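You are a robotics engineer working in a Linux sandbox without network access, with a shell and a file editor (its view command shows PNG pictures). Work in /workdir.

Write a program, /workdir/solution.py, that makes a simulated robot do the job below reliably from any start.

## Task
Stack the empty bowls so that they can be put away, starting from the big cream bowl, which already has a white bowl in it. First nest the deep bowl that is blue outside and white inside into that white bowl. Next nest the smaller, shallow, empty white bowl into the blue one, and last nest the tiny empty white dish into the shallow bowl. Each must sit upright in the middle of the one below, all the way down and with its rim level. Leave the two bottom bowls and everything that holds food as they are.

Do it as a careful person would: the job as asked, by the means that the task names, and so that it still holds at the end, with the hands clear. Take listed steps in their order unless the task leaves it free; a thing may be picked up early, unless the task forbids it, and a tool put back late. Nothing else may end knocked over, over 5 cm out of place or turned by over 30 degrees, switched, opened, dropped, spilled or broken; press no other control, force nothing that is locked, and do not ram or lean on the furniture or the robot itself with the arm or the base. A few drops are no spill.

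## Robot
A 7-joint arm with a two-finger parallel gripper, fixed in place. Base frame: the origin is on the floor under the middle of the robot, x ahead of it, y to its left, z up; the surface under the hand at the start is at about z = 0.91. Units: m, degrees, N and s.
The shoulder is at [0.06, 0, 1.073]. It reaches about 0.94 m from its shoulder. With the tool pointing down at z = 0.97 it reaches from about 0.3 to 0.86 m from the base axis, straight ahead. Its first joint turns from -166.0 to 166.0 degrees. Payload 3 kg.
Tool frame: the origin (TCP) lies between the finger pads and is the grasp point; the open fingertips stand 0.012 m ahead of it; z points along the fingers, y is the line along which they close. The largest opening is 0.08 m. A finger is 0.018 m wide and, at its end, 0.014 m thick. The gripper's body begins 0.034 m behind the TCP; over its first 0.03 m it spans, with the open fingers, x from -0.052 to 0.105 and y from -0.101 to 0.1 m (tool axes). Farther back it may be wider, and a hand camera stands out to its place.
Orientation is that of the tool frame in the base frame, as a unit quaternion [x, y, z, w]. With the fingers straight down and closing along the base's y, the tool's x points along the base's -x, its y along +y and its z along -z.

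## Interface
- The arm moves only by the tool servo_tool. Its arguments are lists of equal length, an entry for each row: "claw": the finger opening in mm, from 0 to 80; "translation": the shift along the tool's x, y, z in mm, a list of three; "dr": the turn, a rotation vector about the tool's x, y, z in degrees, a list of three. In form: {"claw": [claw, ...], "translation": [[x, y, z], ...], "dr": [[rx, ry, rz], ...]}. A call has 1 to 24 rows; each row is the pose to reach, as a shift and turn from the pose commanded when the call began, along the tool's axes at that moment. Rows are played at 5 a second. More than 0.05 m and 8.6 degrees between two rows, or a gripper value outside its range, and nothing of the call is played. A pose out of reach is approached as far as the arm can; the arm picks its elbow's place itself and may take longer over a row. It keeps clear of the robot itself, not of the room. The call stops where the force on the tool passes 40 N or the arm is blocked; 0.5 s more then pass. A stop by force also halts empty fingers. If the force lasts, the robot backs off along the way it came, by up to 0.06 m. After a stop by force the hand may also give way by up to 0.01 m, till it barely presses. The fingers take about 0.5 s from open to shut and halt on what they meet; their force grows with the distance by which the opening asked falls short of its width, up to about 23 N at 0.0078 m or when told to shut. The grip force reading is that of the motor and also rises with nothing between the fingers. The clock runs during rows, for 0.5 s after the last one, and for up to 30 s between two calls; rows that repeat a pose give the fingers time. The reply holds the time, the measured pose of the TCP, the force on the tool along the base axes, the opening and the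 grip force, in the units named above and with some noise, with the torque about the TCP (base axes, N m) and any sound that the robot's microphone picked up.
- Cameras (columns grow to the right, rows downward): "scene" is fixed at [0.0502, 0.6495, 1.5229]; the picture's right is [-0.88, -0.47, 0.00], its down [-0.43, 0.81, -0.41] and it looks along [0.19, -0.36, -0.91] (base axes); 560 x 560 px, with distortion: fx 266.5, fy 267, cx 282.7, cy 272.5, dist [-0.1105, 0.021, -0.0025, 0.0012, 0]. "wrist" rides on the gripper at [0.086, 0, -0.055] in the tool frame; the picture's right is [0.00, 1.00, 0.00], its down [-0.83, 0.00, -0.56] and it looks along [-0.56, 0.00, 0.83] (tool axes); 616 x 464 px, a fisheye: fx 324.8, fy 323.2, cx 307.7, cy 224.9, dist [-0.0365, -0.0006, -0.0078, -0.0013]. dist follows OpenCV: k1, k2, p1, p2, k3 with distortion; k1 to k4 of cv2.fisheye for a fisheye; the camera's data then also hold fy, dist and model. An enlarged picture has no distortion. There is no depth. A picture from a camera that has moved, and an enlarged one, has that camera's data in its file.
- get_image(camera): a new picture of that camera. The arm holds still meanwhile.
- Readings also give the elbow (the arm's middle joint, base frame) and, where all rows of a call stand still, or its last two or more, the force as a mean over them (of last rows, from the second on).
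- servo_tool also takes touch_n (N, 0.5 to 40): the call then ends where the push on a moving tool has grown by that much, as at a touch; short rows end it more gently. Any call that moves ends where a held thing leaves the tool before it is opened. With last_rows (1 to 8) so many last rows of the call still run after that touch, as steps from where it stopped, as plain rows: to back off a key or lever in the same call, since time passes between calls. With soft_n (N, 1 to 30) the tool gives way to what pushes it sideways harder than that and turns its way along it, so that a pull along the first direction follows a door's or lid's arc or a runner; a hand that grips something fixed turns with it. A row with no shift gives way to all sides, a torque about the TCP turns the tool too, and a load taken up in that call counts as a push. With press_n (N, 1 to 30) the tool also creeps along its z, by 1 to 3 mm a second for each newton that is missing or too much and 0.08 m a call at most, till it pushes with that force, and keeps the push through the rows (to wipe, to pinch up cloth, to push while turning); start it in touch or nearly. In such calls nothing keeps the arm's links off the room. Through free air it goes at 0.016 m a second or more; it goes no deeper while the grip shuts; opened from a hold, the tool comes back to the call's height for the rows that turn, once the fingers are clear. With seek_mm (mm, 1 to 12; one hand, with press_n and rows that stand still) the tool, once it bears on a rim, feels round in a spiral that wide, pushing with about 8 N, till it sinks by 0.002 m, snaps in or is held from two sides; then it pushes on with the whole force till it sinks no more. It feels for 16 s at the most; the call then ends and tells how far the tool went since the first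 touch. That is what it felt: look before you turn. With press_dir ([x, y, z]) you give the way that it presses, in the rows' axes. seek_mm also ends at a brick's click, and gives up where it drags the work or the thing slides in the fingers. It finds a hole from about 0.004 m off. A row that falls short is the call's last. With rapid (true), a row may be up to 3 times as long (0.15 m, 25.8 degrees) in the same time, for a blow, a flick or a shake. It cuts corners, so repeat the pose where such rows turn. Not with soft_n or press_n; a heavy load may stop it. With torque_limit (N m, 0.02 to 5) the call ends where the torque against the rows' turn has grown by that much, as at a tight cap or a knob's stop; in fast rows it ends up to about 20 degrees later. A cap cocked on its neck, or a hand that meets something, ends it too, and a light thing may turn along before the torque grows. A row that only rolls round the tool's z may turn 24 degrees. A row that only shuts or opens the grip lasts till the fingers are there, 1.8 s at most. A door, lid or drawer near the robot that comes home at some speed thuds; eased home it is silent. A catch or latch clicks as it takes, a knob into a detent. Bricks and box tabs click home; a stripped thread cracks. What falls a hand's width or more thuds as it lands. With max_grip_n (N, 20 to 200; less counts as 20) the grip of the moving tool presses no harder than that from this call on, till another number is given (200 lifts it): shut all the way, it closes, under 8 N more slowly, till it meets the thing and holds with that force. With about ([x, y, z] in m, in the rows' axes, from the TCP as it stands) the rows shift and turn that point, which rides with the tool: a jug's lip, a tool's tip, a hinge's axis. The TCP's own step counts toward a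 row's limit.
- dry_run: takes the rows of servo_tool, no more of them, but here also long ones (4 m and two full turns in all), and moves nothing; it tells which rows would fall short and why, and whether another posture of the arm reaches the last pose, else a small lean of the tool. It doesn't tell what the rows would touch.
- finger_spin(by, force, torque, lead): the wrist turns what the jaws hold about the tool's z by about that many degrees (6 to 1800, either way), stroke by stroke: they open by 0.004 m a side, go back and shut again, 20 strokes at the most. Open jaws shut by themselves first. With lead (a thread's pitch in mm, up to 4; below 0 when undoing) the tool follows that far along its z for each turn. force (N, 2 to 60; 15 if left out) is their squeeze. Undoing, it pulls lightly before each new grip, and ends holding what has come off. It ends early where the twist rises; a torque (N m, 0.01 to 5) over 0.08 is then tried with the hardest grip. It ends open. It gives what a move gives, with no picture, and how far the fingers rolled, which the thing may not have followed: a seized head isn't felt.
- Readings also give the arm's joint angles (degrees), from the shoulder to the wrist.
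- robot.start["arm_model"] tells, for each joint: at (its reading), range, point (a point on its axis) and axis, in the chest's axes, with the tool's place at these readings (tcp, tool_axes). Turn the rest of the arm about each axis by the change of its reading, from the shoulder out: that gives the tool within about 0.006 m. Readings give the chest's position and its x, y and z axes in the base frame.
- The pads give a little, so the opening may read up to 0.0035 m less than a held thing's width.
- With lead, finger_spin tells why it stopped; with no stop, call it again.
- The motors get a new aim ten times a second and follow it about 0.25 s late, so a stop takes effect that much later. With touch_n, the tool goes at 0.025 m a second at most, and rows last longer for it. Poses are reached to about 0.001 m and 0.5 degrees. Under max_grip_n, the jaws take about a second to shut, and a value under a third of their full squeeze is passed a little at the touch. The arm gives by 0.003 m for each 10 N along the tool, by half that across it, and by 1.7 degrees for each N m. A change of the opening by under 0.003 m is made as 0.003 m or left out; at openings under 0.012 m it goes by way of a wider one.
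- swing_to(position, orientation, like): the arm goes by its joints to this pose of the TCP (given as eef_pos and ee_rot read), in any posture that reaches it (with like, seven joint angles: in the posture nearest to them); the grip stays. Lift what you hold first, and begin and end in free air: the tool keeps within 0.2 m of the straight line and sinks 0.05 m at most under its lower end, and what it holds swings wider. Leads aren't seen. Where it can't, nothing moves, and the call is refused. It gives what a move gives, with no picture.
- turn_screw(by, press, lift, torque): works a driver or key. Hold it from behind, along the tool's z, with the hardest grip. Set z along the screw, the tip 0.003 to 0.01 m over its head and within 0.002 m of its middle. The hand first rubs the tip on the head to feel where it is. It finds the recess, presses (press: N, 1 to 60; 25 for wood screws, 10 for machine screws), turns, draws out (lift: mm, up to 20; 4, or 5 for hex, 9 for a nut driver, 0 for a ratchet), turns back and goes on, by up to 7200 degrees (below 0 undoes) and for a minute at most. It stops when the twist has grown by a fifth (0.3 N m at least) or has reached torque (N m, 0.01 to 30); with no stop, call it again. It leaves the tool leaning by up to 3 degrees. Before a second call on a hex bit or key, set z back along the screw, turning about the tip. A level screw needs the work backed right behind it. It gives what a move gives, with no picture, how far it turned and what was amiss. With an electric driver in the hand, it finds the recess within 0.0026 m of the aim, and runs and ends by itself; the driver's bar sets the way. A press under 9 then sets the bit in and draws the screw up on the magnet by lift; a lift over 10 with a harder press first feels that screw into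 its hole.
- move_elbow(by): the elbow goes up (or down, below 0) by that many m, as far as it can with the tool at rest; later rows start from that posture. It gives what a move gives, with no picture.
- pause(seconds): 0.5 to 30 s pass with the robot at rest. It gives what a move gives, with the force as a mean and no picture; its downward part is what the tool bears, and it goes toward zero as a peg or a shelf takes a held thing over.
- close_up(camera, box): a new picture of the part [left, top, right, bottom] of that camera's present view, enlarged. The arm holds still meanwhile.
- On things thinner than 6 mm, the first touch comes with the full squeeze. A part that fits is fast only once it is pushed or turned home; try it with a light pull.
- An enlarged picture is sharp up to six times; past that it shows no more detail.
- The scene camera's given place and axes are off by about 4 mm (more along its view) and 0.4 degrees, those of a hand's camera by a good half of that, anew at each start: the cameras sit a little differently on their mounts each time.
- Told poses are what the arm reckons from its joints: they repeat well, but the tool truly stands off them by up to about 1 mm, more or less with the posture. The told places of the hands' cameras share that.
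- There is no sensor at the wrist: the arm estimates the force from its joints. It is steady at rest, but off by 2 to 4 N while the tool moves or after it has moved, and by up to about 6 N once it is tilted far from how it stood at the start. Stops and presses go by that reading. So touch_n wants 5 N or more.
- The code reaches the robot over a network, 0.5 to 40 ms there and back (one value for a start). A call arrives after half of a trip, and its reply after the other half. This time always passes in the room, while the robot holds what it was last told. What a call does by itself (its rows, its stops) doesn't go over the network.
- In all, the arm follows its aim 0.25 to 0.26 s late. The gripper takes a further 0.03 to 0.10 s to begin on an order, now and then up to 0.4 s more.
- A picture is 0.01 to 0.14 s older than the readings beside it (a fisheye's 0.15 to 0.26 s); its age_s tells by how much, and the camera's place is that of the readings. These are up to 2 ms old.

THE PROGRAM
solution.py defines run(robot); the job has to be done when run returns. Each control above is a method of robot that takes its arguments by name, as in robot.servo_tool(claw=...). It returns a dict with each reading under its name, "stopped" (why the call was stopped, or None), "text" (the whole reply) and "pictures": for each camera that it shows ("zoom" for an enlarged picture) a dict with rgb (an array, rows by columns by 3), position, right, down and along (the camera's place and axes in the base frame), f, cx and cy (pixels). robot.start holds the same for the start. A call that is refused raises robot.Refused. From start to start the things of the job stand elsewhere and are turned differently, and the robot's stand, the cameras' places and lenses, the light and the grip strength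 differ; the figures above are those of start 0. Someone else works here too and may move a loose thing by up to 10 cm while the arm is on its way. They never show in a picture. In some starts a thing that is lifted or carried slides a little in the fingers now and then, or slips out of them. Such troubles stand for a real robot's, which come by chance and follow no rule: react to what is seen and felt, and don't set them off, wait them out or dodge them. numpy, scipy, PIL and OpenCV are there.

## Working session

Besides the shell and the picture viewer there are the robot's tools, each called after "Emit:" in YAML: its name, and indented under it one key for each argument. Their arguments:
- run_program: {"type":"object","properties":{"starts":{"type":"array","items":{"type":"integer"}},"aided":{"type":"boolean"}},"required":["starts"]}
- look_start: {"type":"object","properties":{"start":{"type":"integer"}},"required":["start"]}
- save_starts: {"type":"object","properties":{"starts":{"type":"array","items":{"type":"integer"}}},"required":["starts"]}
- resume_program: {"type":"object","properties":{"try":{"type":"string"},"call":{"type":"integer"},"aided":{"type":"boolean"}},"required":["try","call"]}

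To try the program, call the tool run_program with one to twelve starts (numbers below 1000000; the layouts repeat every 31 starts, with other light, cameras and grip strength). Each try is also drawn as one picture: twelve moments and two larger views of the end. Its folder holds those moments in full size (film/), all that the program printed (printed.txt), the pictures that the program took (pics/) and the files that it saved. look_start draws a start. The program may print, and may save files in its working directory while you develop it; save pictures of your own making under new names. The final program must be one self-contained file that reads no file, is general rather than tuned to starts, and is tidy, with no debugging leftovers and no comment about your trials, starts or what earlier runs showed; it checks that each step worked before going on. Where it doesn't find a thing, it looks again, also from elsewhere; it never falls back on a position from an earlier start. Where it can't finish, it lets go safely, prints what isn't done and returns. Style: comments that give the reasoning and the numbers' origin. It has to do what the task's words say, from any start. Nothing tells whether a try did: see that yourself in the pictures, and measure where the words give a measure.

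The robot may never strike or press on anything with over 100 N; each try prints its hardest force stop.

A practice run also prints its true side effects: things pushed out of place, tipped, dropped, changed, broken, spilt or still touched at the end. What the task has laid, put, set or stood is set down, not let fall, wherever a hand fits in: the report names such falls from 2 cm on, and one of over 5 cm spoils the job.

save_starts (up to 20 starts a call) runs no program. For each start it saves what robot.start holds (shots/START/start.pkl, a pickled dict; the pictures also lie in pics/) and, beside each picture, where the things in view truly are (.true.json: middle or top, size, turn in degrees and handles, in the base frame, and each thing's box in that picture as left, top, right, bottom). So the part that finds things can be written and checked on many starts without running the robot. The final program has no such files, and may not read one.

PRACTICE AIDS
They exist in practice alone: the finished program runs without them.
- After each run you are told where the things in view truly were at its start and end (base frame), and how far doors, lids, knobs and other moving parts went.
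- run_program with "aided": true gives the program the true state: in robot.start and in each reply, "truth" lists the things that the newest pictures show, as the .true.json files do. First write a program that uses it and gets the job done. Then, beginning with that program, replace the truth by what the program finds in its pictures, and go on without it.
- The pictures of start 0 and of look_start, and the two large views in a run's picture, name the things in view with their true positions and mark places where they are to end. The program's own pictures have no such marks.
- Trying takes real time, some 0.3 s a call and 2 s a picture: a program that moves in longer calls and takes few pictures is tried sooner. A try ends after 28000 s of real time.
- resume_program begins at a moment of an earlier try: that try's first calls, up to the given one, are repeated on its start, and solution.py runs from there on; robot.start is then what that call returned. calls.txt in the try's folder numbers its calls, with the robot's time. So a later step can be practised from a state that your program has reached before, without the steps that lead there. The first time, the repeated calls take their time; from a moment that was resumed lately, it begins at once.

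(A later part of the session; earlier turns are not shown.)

Emit:
run_program:
  starts: [5012,5013,5014,5015,5016,5017,5018,5019,5020,5021,5022,5023]

```text
start 5012: the program ran to its end; ended at 290 s after 193 calls; force stops 0; side effects: none; picture: runs/037_start5012/film.png
truly, at the start (base frame, m): cereal bowl middle [0.007, 0.511, 0.944], turned 110.0 degrees; rice bowl top [0.311, 0.382, 0.926], turned -45.0 degrees; small white bowl middle [0.099, 0.711, 0.931], turned -45.0 degrees; rice bowl top [0.007, 0.511, 0.918], turned 110.0 degrees; sauce dish middle [0.249, 0.662, 0.923], turned 135.0 degrees; white bowl top [0.099, 0.711, 0.916], turned -45.0 degrees; serving bowl middle [0.311, 0.382, 0.96], turned -45.0 degrees; cereal bowl middle [0.311, 0.382, 0.952], turned -45.0 degrees; lid middle [0.522, 0.327, 1.093], turned -45.0 degrees; soy sauce bottle middle [0.522, 0.327, 1.004], turned -45.0 degrees
truly, at the end (base frame, m): cereal bowl middle [0.31, 0.383, 0.977], turned 57.0 degrees; rice bowl top [0.311, 0.382, 0.926], turned -45.0 degrees; small white bowl middle [0.31, 0.383, 0.971], turned -85.0 degrees; rice bowl top [0.31, 0.383, 0.951], turned 57.0 degrees; sauce dish middle [0.31, 0.384, 0.969], turned 128.0 degrees; white bowl top [0.31, 0.383, 0.957], turned -85.0 degrees; serving bowl middle [0.311, 0.382, 0.96], turned -45.0 degrees; cereal bowl middle [0.311, 0.382, 0.952], turned -45.0 degrees; lid middle [0.522, 0.327, 1.093], turned -45.0 degrees; soy sauce bottle middle [0.522, 0.327, 1.004], turned -45.0 degrees; goji berry dish middle [0.364, 0.683, 0.928], turned -45.0 degrees; dial middle [0.615, 0.375, 0.958], turned to 0.0 degrees (shut 0.0, open 355.0); kitchen timer middle [0.615,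 0.375, 0.927], turned -35.0 degrees
truly, parts that move: dial turns from 0 (shut) to 355 (open) degrees: 0 at the start, 0 to 0 on the way, 0 at the end; kitchen scale tare button slides from 0 (shut) to 2 (open) mm: -0 at the start, -0 to -0 on the way, -0 at the end; front right burner knob turns from 0 (shut) to 270 (open) degrees: 180 at the start, 180 to 180 on the way, 180 at the end
Done: all three bowls are nested.

start 5013: the program ran to its end; ended at 292 s after 194 calls; force stops 0; side effects: none; picture: runs/037_start5013/film.png
truly, at the start (base frame, m): cereal bowl middle [0.349, 0.466, 0.944], turned -173.0 degrees; rice bowl top [0.44, 0.05, 0.926], turned -90.0 degrees; small white bowl middle [0.349, 0.287, 0.931], turned 124.0 degrees; rice bowl top [0.349, 0.466, 0.918], turned -173.0 degrees; sauce dish middle [0.574, 0.244, 0.923], turned 72.0 degrees; white bowl top [0.349, 0.287, 0.916], turned 124.0 degrees; lid middle [0.55, -0.138, 1.093], turned -90.0 degrees; soy sauce bottle middle [0.55, -0.138, 1.004], turned -90.0 degrees; serving bowl middle [0.44, 0.05, 0.96], turned -90.0 degrees; cereal bowl middle [0.44, 0.05, 0.952], turned -90.0 degrees; dial middle [0.65, -0.17, 0.958], turned to 0.0 degrees (shut 0.0, open 355.0); kitchen timer middle [0.65, -0.17, 0.927], turned -80.0 degrees
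truly, at the end (base frame, m): cereal bowl middle [0.438, 0.05, 0.977], turned -166.0 degrees; rice bowl top [0.44, 0.05, 0.926], turned -90.0 degrees; small white bowl middle [0.438, 0.05, 0.972], turned -173.0 degrees; rice bowl top [0.438, 0.05, 0.951], turned -166.0 degrees; sauce dish middle [0.437, 0.049, 0.969], turned -70.0 degrees; white bowl top [0.438, 0.049, 0.957], turned -173.0 degrees; serving bowl middle [0.44, 0.05, 0.96], turned -90.0 degrees; cereal bowl middle [0.44, 0.05, 0.952], turned -90.0 degrees; lid middle [0.55, -0.138, 1.093], turned -90.0 degrees; soy sauce bottle middle [0.55, -0.138, 1.004], turned -90.0 degrees; goji berry dish middle [0.69, 0.225, 0.928], turned -90.0 degrees; dial middle [0.65, -0.17, 0.958], turned to 0.0 degrees (shut 0.0, open 355.0); kitchen timer middle [0.65, -0.17, 0.927], turned -80.0 degrees
truly, parts that move: dial turns from 0 (shut) to 355 (open) degrees: 0 at the start, 0 to 0 on the way, 0 at the end; kitchen scale tare button slides from 0 (shut) to 2 (open) mm: -0 at the start, -0 to -0 on the way, -0 at the end; cutlery drawer slides from 0 (shut) to 420 (open) mm: 0 at the start, 0 to 0 on the way, 0 at the end
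Done: all three bowls are nested.

start 5014: the program ran to its end; ended at 257 s after 171 calls; force stops 0; side effects: none; picture: runs/037_start5014/film.png
truly, at the start (base frame, m): cereal bowl middle [0.358, 0.483, 0.944], turned -100.0 degrees; rice bowl top [0.49, 0.1, 0.926], turned -90.0 degrees; small white bowl middle [0.573, 0.482, 0.931], turned -90.0 degrees; rice bowl top [0.358, 0.483, 0.918], turned -100.0 degrees; sauce dish middle [0.595, 0.355, 0.923], turned -114.0 degrees; white bowl top [0.573, 0.482, 0.916], turned -90.0 degrees; spring onion piece middle [0.103, 0.687, 0.954], turned -23.0 degrees; spring onion piece middle [0.092, 0.698, 0.955], turned -17.0 degrees; ginger slice middle [0.069, 0.7, 0.952], turned -90.0 degrees; garlic clove middle [0.044, 0.706, 0.954], turned -159.0 degrees; spring onion piece middle [0.083, 0.715, 0.956], turned 151.0 degrees; clay pot middle [0.1, 0.75, 0.993], turned -90.0 degrees; spring onion piece middle [0.03, 0.737, 0.959], turned 95.0 degrees; ginger slice middle [0.011, 0.737, 0.963], turned -101.0 degrees; front right burner knob middle [0.112, 0.563, 0.866], turned to 180.0 degrees (shut 0.0, open 270.0); spring onion piece middle [0.119, 0.738, 0.953], turned 103.0 degrees
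truly, at the end (base frame, m): cereal bowl middle [0.491, 0.099, 0.977], turned -154.0 degrees; rice bowl top [0.49, 0.1, 0.926], turned -90.0 degrees; small white bowl middle [0.491, 0.099, 0.971], turned -130.0 degrees; rice bowl top [0.491, 0.099, 0.951], turned -154.0 degrees; sauce dish middle [0.491, 0.098, 0.969], turned -114.0 degrees; white bowl top [0.491, 0.099, 0.957], turned -130.0 degrees; lid middle [0.6, -0.088, 1.093], turned -90.0 degrees; serving bowl middle [0.49, 0.1, 0.96], turned -90.0 degrees; cereal bowl middle [0.49, 0.1, 0.952], turned -90.0 degrees; soy sauce bottle middle [0.6, -0.088, 1.004], turned -90.0 degrees; dial middle [0.7, -0.12, 0.958], turned to 0.0 degrees (shut 0.0, open 355.0); goji berry dish middle [0.74, 0.275, 0.928], turned -90.0 degrees; kitchen timer middle [0.7, -0.12, 0.927], turned -80.0 degrees; cutlery drawer middle [0.5, 0.054, 0.768], slid to 0.0 (shut 0.0, open 0.42)
truly, parts that move: front right burner knob turns from 0 (shut) to 270 (open) degrees: 180 at the start, 180 to 180 on the way, 180 at the end; dial turns from 0 (shut) to 355 (open) degrees: 0 at the start, 0 to 0 on the way, 0 at the end; kitchen scale tare button slides from 0 (shut) to 2 (open) mm: -0 at the start, -0 to -0 on the way, -0 at the end; cutlery drawer slides from 0 (shut) to 420 (open) mm: 0 at the start, 0 to 0 on the way, 0 at the end
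Done: all three bowls are nested.

start 5015: the program ran to its end; ended at 289 s after 194 calls; force stops 0; side effects: none; picture: runs/037_start5015/film.png
truly, at the start (base frame, m): cereal bowl middle [0.113, 0.52, 0.944], turned -37.0 degrees; rice bowl top [0.346, 0.417, 0.926], turned -45.0 degrees; small white bowl middle [0.135, 0.746, 0.931], turned -45.0 degrees; rice bowl top [0.113, 0.52, 0.918], turned -37.0 degrees; sauce dish middle [0.265, 0.694, 0.923], turned -98.0 degrees; white bowl top [0.135, 0.746, 0.916], turned -45.0 degrees; peeled chestnut middle [-0.112, 0.742, 0.963], turned -159.0 degrees; lid middle [-0.01, 0.881, 1.163], turned -42.0 degrees; peeled chestnut middle [-0.123, 0.764, 0.973], turned 136.0 degrees; peeled chestnut middle [-0.087, 0.746, 0.952], turned -143.0 degrees; peeled chestnut middle [-0.135, 0.734, 0.944], turned 141.0 degrees; peeled chestnut middle [-0.09, 0.772, 0.966], turned -50.0 degrees; peeled chestnut middle [-0.105, 0.741, 0.94], turned -28.0 degrees; peeled chestnut middle [-0.067, 0.777, 0.962], turned -152.0 degrees; peeled chestnut middle [-0.146, 0.781, 0.973], turned 82.0 degrees; peeled chestnut middle [-0.112, 0.789, 0.973], turned -144.0 degrees
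truly, at the end (base frame, m): cereal bowl middle [0.345, 0.419, 0.977], turned -75.0 degrees; rice bowl top [0.346, 0.417, 0.926], turned -45.0 degrees; small white bowl middle [0.344, 0.419, 0.972], turned -84.0 degrees; rice bowl top [0.345, 0.419, 0.951], turned -75.0 degrees; sauce dish middle [0.345, 0.419, 0.97], turned -118.0 degrees; white bowl top [0.344, 0.419, 0.957], turned -84.0 degrees; lid middle [0.557, 0.362, 1.093], turned -45.0 degrees; serving bowl middle [0.346, 0.417, 0.96], turned -45.0 degrees; cereal bowl middle [0.346, 0.417, 0.952], turned -45.0 degrees; soy sauce bottle middle [0.557, 0.362, 1.004], turned -45.0 degrees; dial middle [0.65, 0.41, 0.958], turned to 0.0 degrees (shut 0.0, open 355.0); goji berry dish middle [0.399, 0.718, 0.928], turned -45.0 degrees; kitchen timer middle [0.65, 0.41, 0.927], turned -35.0 degrees
truly, parts that move: dial turns from 0 (shut) to 355 (open) degrees: 0 at the start, 0 to 0 on the way, 0 at the end; kitchen scale tare button slides from 0 (shut) to 2 (open) mm: -0 at the start, -0 to -0 on the way, -0 at the end
Done: all three bowls are nested.

start 5016: the program ran to its end; ended at 288 s after 182 calls; force stops 0; side effects: none; picture: runs/037_start5016/film.png
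truly, at the start (base frame, m): cereal bowl middle [0.014, 0.519, 0.944], turned 6.0 degrees; rice bowl top [0.346, 0.347, 0.926], turned -45.0 degrees; small white bowl middle [0.135, 0.675, 0.931], turned -45.0 degrees; rice bowl top [0.014, 0.519, 0.918], turned 6.0 degrees; sauce dish middle [0.276, 0.562, 0.923], turned 74.0 degrees; white bowl top [0.135, 0.675, 0.916], turned -45.0 degrees; spring onion piece middle [-0.343, 0.488, 0.954], turned 22.0 degrees; spring onion piece middle [-0.358, 0.488, 0.955], turned 28.0 degrees; ginger slice middle [-0.375, 0.473, 0.952], turned -45.0 degrees; clay pot middle [-0.389, 0.53, 0.993], turned -45.0 degrees; spring onion piece middle [-0.377, 0.493, 0.956], turned -164.0 degrees; garlic clove middle [-0.398, 0.46, 0.954], turned -114.0 degrees; spring onion piece middle [-0.367, 0.535, 0.953], turned 148.0 degrees; spring onion piece middle [-0.43, 0.472, 0.959], turned 140.0 degrees; spring onion piece middle [-0.397, 0.521, 0.952], turned 167.0 degrees; spring onion piece middle [-0.409, 0.516, 0.956], turned -179.0 degrees
truly, at the end (base frame, m): cereal bowl middle [0.344, 0.346, 0.977], turned -46.0 degrees; rice bowl top [0.346, 0.347, 0.926], turned -45.0 degrees; small white bowl middle [0.344, 0.346, 0.972], turned -79.0 degrees; rice bowl top [0.344, 0.346, 0.951], turned -46.0 degrees; sauce dish middle [0.344, 0.346, 0.969], turned -65.0 degrees; white bowl top [0.344, 0.346, 0.957], turned -79.0 degrees; serving bowl middle [0.346, 0.347, 0.96], turned -45.0 degrees; cereal bowl middle [0.346, 0.347, 0.952], turned -45.0 degrees; lid middle [0.557, 0.292, 1.093], turned -45.0 degrees; soy sauce bottle middle [0.557, 0.292, 1.004], turned -45.0 degrees; goji berry dish middle [0.399, 0.647,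 0.928], turned -45.0 degrees; dial middle [0.65, 0.34, 0.958], turned to 0.0 degrees (shut 0.0, open 355.0); kitchen timer middle [0.65, 0.34, 0.927], turned -35.0 degrees
truly, parts that move: dial turns from 0 (shut) to 355 (open) degrees: 0 at the start, 0 to 0 on the way, 0 at the end; kitchen scale tare button slides from 0 (shut) to 2 (open) mm: -0 at the start, -0 to -0 on the way, -0 at the end; front right burner knob turns from 0 (shut) to 270 (open) degrees: 180 at the start, 180 to 180 on the way, 180 at the end
Done: all three bowls are nested.

start 5017: the program ran to its end; ended at 287 s after 194 calls; force stops 0; side effects: none; picture: runs/037_start5017/film.png
truly, at the start (base frame, m): cereal bowl middle [0.448, -0.018, 0.944], turned -155.0 degrees; rice bowl top [0.311, -0.311, 0.926], turned -135.0 degrees; small white bowl middle [0.64, -0.1, 0.931], turned -135.0 degrees; rice bowl top [0.448, -0.018, 0.918], turned -155.0 degrees; sauce dish middle [0.578, -0.235, 0.923], turned 47.0 degrees; white bowl top [0.64, -0.1, 0.916], turned -135.0 degrees; lid middle [0.775, 0.045, 1.163], turned -132.0 degrees; peeled chestnut middle [0.636, 0.147, 0.963], turned 111.0 degrees; peeled chestnut middle [0.64, 0.122, 0.952], turned 127.0 degrees; peeled chestnut middle [0.658, 0.158, 0.973], turned 46.0 degrees; peeled chestnut middle [0.666, 0.125, 0.966], turned -140.0 degrees; peeled chestnut middle [0.671, 0.102, 0.962], turned 118.0 degrees; peeled chestnut middle [0.628, 0.17, 0.944], turned 51.0 degrees; peeled chestnut middle [0.683, 0.147, 0.973], turned 126.0 degrees; peeled chestnut middle [0.665, 0.11, 0.944], turned -71.0 degrees; peeled chestnut middle [0.675, 0.181, 0.973], turned -8.0 degrees
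truly, at the end (base frame, m): cereal bowl middle [0.314, -0.312, 0.977], turned 139.0 degrees; rice bowl top [0.311, -0.311, 0.926], turned -135.0 degrees; small white bowl middle [0.314, -0.312, 0.971], turned -176.0 degrees; rice bowl top [0.314, -0.312, 0.951], turned 139.0 degrees; sauce dish middle [0.317, -0.313, 0.969], turned 26.0 degrees; white bowl top [0.314, -0.312, 0.957], turned -176.0 degrees; serving bowl middle [0.311, -0.311, 0.96], turned -135.0 degrees; cereal bowl middle [0.311, -0.311, 0.952], turned -135.0 degrees; lid middle [0.256, -0.522, 1.093], turned -135.0 degrees; soy sauce bottle middle [0.256, -0.522, 1.004], turned -135.0 degrees; goji berry dish middle [0.612, -0.364, 0.928], turned -135.0 degrees; dial middle [0.304, -0.615, 0.958], turned to 0.0 degrees (shut 0.0, open 355.0); kitchen timer middle [0.304, -0.615, 0.927], turned -125.0 degrees
truly, parts that move: toaster oven heat dial turns from 0 (shut) to 270 (open) degrees: 0 at the start, 0 to 0 on the way, 0 at the end; dial turns from 0 (shut) to 355 (open) degrees: 0 at the start, 0 to 0 on the way, 0 at the end; front right burner knob turns from 0 (shut) to 270 (open) degrees: 180 at the start, 180 to 180 on the way, 180 at the end
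Done: all three bowls are nested.

start 5018: the program ran to its end; ended at 268 s after 171 calls; force stops 0; side effects: none; picture: runs/037_start5018/film.png
truly, at the start (base frame, m): cereal bowl middle [0.07, 0.555, 0.944], turned -144.0 degrees; rice bowl top [0.346, 0.417, 0.926], turned -45.0 degrees; small white bowl middle [0.135, 0.746, 0.931], turned -45.0 degrees; rice bowl top [0.07, 0.555, 0.918], turned -144.0 degrees; sauce dish middle [0.3, 0.673, 0.923], turned 142.0 degrees; white bowl top [0.135, 0.746, 0.916], turned -45.0 degrees; peeled chestnut middle [-0.112, 0.742, 0.963], turned -159.0 degrees; peeled chestnut middle [-0.087, 0.746, 0.952], turned -143.0 degrees; peeled chestnut middle [-0.123, 0.764, 0.973], turned 136.0 degrees; peeled chestnut middle [-0.135, 0.734, 0.944], turned 141.0 degrees; peeled chestnut middle [-0.105, 0.741, 0.94], turned -28.0 degrees; peeled chestnut middle [-0.09, 0.772, 0.966], turned -50.0 degrees; peeled chestnut middle [-0.067, 0.777, 0.962], turned -152.0 degrees; lid middle [-0.01, 0.881, 1.163], turned -42.0 degrees; peeled chestnut middle [-0.146, 0.781, 0.973], turned 82.0 degrees; peeled chestnut middle [-0.129, 0.764, 0.952], turned 141.0 degrees
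truly, at the end (base frame, m): cereal bowl middle [0.348, 0.418, 0.977], turned -165.0 degrees; rice bowl top [0.346, 0.418, 0.926], turned -45.0 degrees; small white bowl middle [0.348, 0.418, 0.971], turned -84.0 degrees; rice bowl top [0.348, 0.418, 0.951], turned -165.0 degrees; sauce dish middle [0.348, 0.417, 0.969], turned 167.0 degrees; white bowl top [0.348, 0.418, 0.957], turned -84.0 degrees; lid middle [0.557, 0.362, 1.093], turned -45.0 degrees; serving bowl middle [0.346, 0.417, 0.96], turned -45.0 degrees; cereal bowl middle [0.346, 0.418, 0.952], turned -45.0 degrees; soy sauce bottle middle [0.557, 0.362, 1.004], turned -45.0 degrees; dial middle [0.65, 0.41, 0.958], turned to 0.0 degrees (shut 0.0, open 355.0); goji berry dish middle [0.399, 0.718, 0.928], turned -45.0 degrees; kitchen timer middle [0.65, 0.41, 0.927], turned -35.0 degrees
truly, parts that move: dial turns from 0 (shut) to 355 (open) degrees: 0 at the start, 0 to 0 on the way, 0 at the end; kitchen scale tare button slides from 0 (shut) to 2 (open) mm: -0 at the start, -0 to -0 on the way, -0 at the end; cutlery drawer slides from 0 (shut) to 420 (open) mm: 0 at the start, 0 to 0 on the way, 0 at the end
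Done: all three bowls are nested.

start 5019: the program ran to its end; ended at 264 s after 173 calls; force stops 0; side effects: none; picture: runs/037_start5019/film.png
truly, at the start (base frame, m): cereal bowl middle [0.042, 0.458, 0.944], turned 129.0 degrees; rice bowl top [0.311, 0.382, 0.926], turned -45.0 degrees; small white bowl middle [0.099, 0.711, 0.931], turned -45.0 degrees; rice bowl top [0.042, 0.458, 0.918], turned 129.0 degrees; sauce dish middle [0.228, 0.615, 0.923], turned -94.0 degrees; white bowl top [0.099, 0.711, 0.916], turned -45.0 degrees; lid middle [0.522, 0.327, 1.093], turned -45.0 degrees; soy sauce bottle middle [0.522, 0.327, 1.004], turned -45.0 degrees; serving bowl middle [0.311, 0.382, 0.96], turned -45.0 degrees; cereal bowl middle [0.311, 0.382, 0.952], turned -45.0 degrees; dial middle [0.615, 0.375, 0.958], turned to 0.0 degrees (shut 0.0, open 355.0); kitchen timer middle [0.615, 0.375, 0.927], turned -35.0 degrees
truly, at the end (base frame, m): cereal bowl middle [0.309, 0.381, 0.977], turned 102.0 degrees; rice bowl top [0.311, 0.382, 0.926], turned -45.0 degrees; small white bowl middle [0.309, 0.381, 0.972], turned -85.0 degrees; rice bowl top [0.309, 0.381, 0.951], turned 102.0 degrees; sauce dish middle [0.309, 0.38, 0.969], turned 9.0 degrees; white bowl top [0.309, 0.381, 0.957], turned -85.0 degrees; lid middle [0.522, 0.327, 1.093], turned -45.0 degrees; serving bowl middle [0.311, 0.382, 0.96], turned -45.0 degrees; cereal bowl middle [0.311, 0.382, 0.952], turned -45.0 degrees; soy sauce bottle middle [0.522, 0.327, 1.004], turned -45.0 degrees; dial middle [0.615, 0.375, 0.958], turned to 0.0 degrees (shut 0.0, open 355.0); goji berry dish middle [0.364, 0.683, 0.928], turned -45.0 degrees; kitchen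 timer middle [0.615, 0.375, 0.927], turned -35.0 degrees
truly, parts that move: dial turns from 0 (shut) to 355 (open) degrees: 0 at the start, 0 to 0 on the way, 0 at the end; kitchen scale tare button slides from 0 (shut) to 2 (open) mm: -0 at the start, -0 to -0 on the way, -0 at the end; cutlery drawer slides from 0 (shut) to 420 (open) mm: 0 at the start, 0 to 0 on the way, 0 at the end
Done: all three bowls are nested.

start 5020: the program ran to its end; ended at 280 s after 193 calls; force stops 0; side effects: none; picture: runs/037_start5020/film.png
truly, at the start (base frame, m): cereal bowl middle [0.393, 0.381, 0.944], turned 41.0 degrees; rice bowl top [0.49, 0.05, 0.926], turned -90.0 degrees; small white bowl middle [0.573, 0.432, 0.931], turned -90.0 degrees; rice bowl top [0.393, 0.381, 0.918], turned 41.0 degrees; sauce dish middle [0.636, 0.287, 0.923], turned 2.0 degrees; white bowl top [0.573, 0.432, 0.916], turned -90.0 degrees
truly, at the end (base frame, m): cereal bowl middle [0.49, 0.051, 0.977], turned 1.0 degrees; rice bowl top [0.49, 0.05, 0.926], turned -90.0 degrees; small white bowl middle [0.49, 0.051, 0.971], turned -118.0 degrees; rice bowl top [0.49, 0.051, 0.951], turned 1.0 degrees; sauce dish middle [0.49, 0.05, 0.969], turned -17.0 degrees; white bowl top [0.49, 0.051, 0.957], turned -118.0 degrees; serving bowl middle [0.49, 0.05, 0.96], turned -90.0 degrees; cereal bowl middle [0.49, 0.05, 0.952], turned -90.0 degrees; lid middle [0.6, -0.138, 1.093], turned -90.0 degrees; soy sauce bottle middle [0.6, -0.138, 1.004], turned -90.0 degrees; goji berry dish middle [0.74, 0.225, 0.928], turned -90.0 degrees; dial middle [0.7, -0.17, 0.958], turned to 0.0 degrees (shut 0.0, open 355.0); kitchen timer middle [0.7, -0.17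, 0.927], turned -80.0 degrees
truly, parts that move: dial turns from 0 (shut) to 355 (open) degrees: 0 at the start, 0 to 0 on the way, 0 at the end; kitchen scale tare button slides from 0 (shut) to 2 (open) mm: -0 at the start, -0 to -0 on the way, -0 at the end
Done: all three bowls are nested.

start 5021: the program ran to its end; ended at 284 s after 193 calls; force stops 0; side effects: none; picture: runs/037_start5021/film.png
truly, at the start (base frame, m): cereal bowl middle [0.016, 0.551, 0.944], turned -33.0 degrees; rice bowl top [0.311, 0.382, 0.926], turned -45.0 degrees; small white bowl middle [0.1, 0.711, 0.931], turned -45.0 degrees; rice bowl top [0.016, 0.551, 0.918], turned -33.0 degrees; sauce dish middle [0.23, 0.661, 0.923], turned 42.0 degrees; white bowl top [0.1, 0.711, 0.916], turned -45.0 degrees; lid middle [0.522, 0.327, 1.093], turned -45.0 degrees; soy sauce bottle middle [0.522, 0.327, 1.004], turned -45.0 degrees; serving bowl middle [0.311, 0.382, 0.96], turned -45.0 degrees; cereal bowl middle [0.311, 0.382, 0.952], turned -45.0 degrees; dial middle [0.615, 0.375, 0.958], turned to 0.0 degrees (shut 0.0, open 355.0); kitchen timer middle [0.615, 0.375, 0.927], turned -35.0 degrees
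truly, at the end (base frame, m): cereal bowl middle [0.314, 0.379, 0.977], turned -63.0 degrees; rice bowl top [0.311, 0.382, 0.926], turned -45.0 degrees; small white bowl middle [0.314, 0.379, 0.972], turned -70.0 degrees; rice bowl top [0.314, 0.379, 0.951], turned -63.0 degrees; sauce dish middle [0.313, 0.38, 0.969], turned 33.0 degrees; white bowl top [0.314, 0.379, 0.957], turned -70.0 degrees; lid middle [0.522, 0.327, 1.093], turned -45.0 degrees; serving bowl middle [0.311, 0.382, 0.96], turned -45.0 degrees; cereal bowl middle [0.311, 0.382, 0.952], turned -45.0 degrees; soy sauce bottle middle [0.522, 0.327, 1.004], turned -45.0 degrees; dial middle [0.615, 0.375, 0.958], turned to 0.0 degrees (shut 0.0, open 355.0); goji berry dish middle [0.364, 0.682, 0.928], turned -45.0 degrees; kitchen timer middle [0.615, 0.375, 0.927], turned -35.0 degrees
truly, parts that move: dial turns from 0 (shut) to 355 (open) degrees: 0 at the start, 0 to 0 on the way, 0 at the end; kitchen scale tare button slides from 0 (shut) to 2 (open) mm: -0 at the start, -0 to -0 on the way, -0 at the end
Done: all three bowls are nested.

start 5022: the program ran to its end; ended at 263 s after 171 calls; force stops 0; side effects: none; picture: runs/037_start5022/film.png
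truly, at the start (base frame, m): cereal bowl middle [0.022, 0.466, 0.944], turned -45.0 degrees; rice bowl top [0.346, 0.347, 0.926], turned -45.0 degrees; small white bowl middle [0.135, 0.675, 0.931], turned -45.0 degrees; rice bowl top [0.022, 0.466, 0.918], turned -45.0 degrees; sauce dish middle [0.476, 0.586, 0.923], turned -132.0 degrees; white bowl top [0.135, 0.675, 0.916], turned -45.0 degrees; serving bowl middle [0.346, 0.347, 0.96], turned -45.0 degrees; cereal bowl middle [0.346, 0.347, 0.952], turned -45.0 degrees; lid middle [-0.01, 0.81, 1.163], turned -42.0 degrees
truly, at the end (base frame, m): cereal bowl middle [0.346, 0.347, 0.977], turned -50.0 degrees; rice bowl top [0.346, 0.347, 0.926], turned -45.0 degrees; small white bowl middle [0.346, 0.346, 0.972], turned -78.0 degrees; rice bowl top [0.346, 0.347, 0.951], turned -50.0 degrees; sauce dish middle [0.346, 0.346, 0.97], turned -137.0 degrees; white bowl top [0.346, 0.346, 0.957], turned -78.0 degrees; lid middle [0.557, 0.292, 1.093], turned -45.0 degrees; serving bowl middle [0.346, 0.347, 0.96], turned -45.0 degrees; cereal bowl middle [0.346, 0.347, 0.952], turned -45.0 degrees; soy sauce bottle middle [0.557, 0.292, 1.004], turned -45.0 degrees; dial middle [0.65, 0.34, 0.958], turned to 0.0 degrees (shut 0.0, open 355.0); goji berry dish middle [0.399, 0.647, 0.928], turned -45.0 degrees; kitchen timer middle [0.65, 0.34, 0.927], turned -35.0 degrees
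truly, parts that move: dial turns from 0 (shut) to 355 (open) degrees: 0 at the start, 0 to 0 on the way, 0 at the end; kitchen scale tare button slides from 0 (shut) to 2 (open) mm: -0 at the start, -0 to -0 on the way, -0 at the end; cutlery drawer slides from 0 (shut) to 420 (open) mm: 0 at the start, 0 to 0 on the way, 0 at the end
Done: all three bowls are nested.

start 5023: the program ran to its end; ended at 321 s after 219 calls; force stops 0; side effects: none; picture: runs/037_start5023/film.png
truly, at the start (base frame, m): cereal bowl middle [0.056, 0.523, 0.944], turned -45.0 degrees; rice bowl top [0.311, 0.382, 0.926], turned -45.0 degrees; small white bowl middle [0.099, 0.711, 0.931], turned -45.0 degrees; rice bowl top [0.056, 0.523, 0.918], turned -45.0 degrees; sauce dish middle [0.19, 0.61, 0.923], turned 137.0 degrees; white bowl top [0.099, 0.711, 0.916], turned -45.0 degrees; serving bowl middle [0.311, 0.382, 0.96], turned -45.0 degrees; cereal bowl middle [0.311, 0.382, 0.952], turned -45.0 degrees; lid middle [-0.046, 0.846, 1.163], turned -42.0 degrees; peeled chestnut middle [-0.122, 0.711, 0.952], turned -143.0 degrees; peeled chestnut middle [-0.103, 0.741, 0.962], turned -152.0 degrees; peeled chestnut middle [-0.147, 0.707, 0.963], turned -159.0 degrees; peeled chestnut middle [-0.125, 0.736, 0.966], turned -50.0 degrees; peeled chestnut middle [-0.11, 0.736, 0.944], turned 19.0 degrees; peeled chestnut middle [-0.159, 0.729, 0.973], turned 136.0 degrees; peeled chestnut middle [-0.141, 0.706, 0.94], turned -28.0 degrees
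truly, at the end (base frame, m): cereal bowl middle [0.31, 0.382, 0.977], turned -76.0 degrees; rice bowl top [0.311, 0.382, 0.926], turned -45.0 degrees; small white bowl middle [0.31, 0.382, 0.971], turned -75.0 degrees; rice bowl top [0.31, 0.382, 0.951], turned -76.0 degrees; sauce dish middle [0.31, 0.38, 0.969], turned -124.0 degrees; white bowl top [0.31, 0.382, 0.957], turned -75.0 degrees; lid middle [0.522, 0.327, 1.093], turned -45.0 degrees; serving bowl middle [0.311, 0.382, 0.96], turned -45.0 degrees; cereal bowl middle [0.311, 0.382, 0.952], turned -45.0 degrees; soy sauce bottle middle [0.522, 0.327, 1.004], turned -45.0 degrees; dial middle [0.615, 0.375, 0.958], turned to 0.0 degrees (shut 0.0, open 355.0); goji berry dish middle [0.364, 0.683, 0.928], turned -45.0 degrees; kitchen timer middle [0.615, 0.375, 0.927], turned -35.0 degrees
truly, parts that move: dial turns from 0 (shut) to 355 (open) degrees: 0 at the start, 0 to 0 on the way, 0 at the end; kitchen scale tare button slides from 0 (shut) to 2 (open) mm: -0 at the start, -0 to -0 on the way, -0 at the end
Done: all three bowls are nested.
```

```bash
cd /workdir; cat > dev/pattern.py <<'E'
import glob,sys
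ab={'swing_to':'W','pause':'','get_image':'I','servo_tool':'s','dry_run':'D'}
for d in sorted(glob.glob(f'/workdir/runs/{sys.argv[1]}_start*')):
    L=[l.split() for l in open(d+'/calls.txt')]
    print(d[-4:],''.join(ab[l[3]] for l in L).replace('WIWIWI','V').split('sIss',1)[1])
E
python dev/pattern.py 037
```

```text
5012 VDWsIssIssssVDWsIssIsssssDsIsssssssVVDWsIssIsssssDsIssssssssVVDWsIsssIsssssDsIssssssssV
5013 VDWsIssIssssVDWsIssIsssssDsIsssssssVVDWsIssIsssssDsIssssssssVVDWsIsssIsssssDssIssssssssV
5014 VDWsIssIsssssDsIsssssssVVDWsIssIsssssDsIssssssssVVDWsIsssIsssssDsIssssssssV
5015 VDWsIssIsssssDsIsssssssVVDWsIssIsssssDsIssssssssVVDWsIsssIssssVDWsIsssIsssssDsIssssssssV
5016 VDWsIssIsssssDsIsssssssVVDWsIssIsssssDsIssssssssVVDWsIsssIsssssDssIssssssssV
5017 VDWsIssIssssVDWsIssIsssssDsIssssssssVVDWsIssIsssssDsIssssssssVVDWsIsssIsssssDsIssssssssV
5018 VDWsIssIsssssDsIsssssssVVDWsIssIsssssDsIssssssssVVDWsIsssIsssssDsIssssssssV
5019 VDWsIssIsssssDsIsssssssVVDWsIssIsssssDsIssssssssVVDDDWsIsssIsssssDsIssssssssV
5020 VDWsIssIsssssDsIsssssssVVDWsIssIssssVDWsIssIsssssDsIssssssssVVDWsIsssIsssssDsIssssssssV
5021 VDWsIssIsssssDsIsssssssVVDWsIssIssssVDWsIssIsssssDsIssssssssVVDWsIsssIsssssDsIssssssssV
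5022 VDWsIssIsssssDsIsssssssVVDWsIssIsssssDsIssssssssVVDWsIsssIsssssDsIssssssssV
5023 VDWsIssIssssVDWsIssIssssssssVDWsIssIsssssDsIsssssssVVDWsIssIsssssDsIssssssssVVDWsIsssIsssssDsIssssssssV
```

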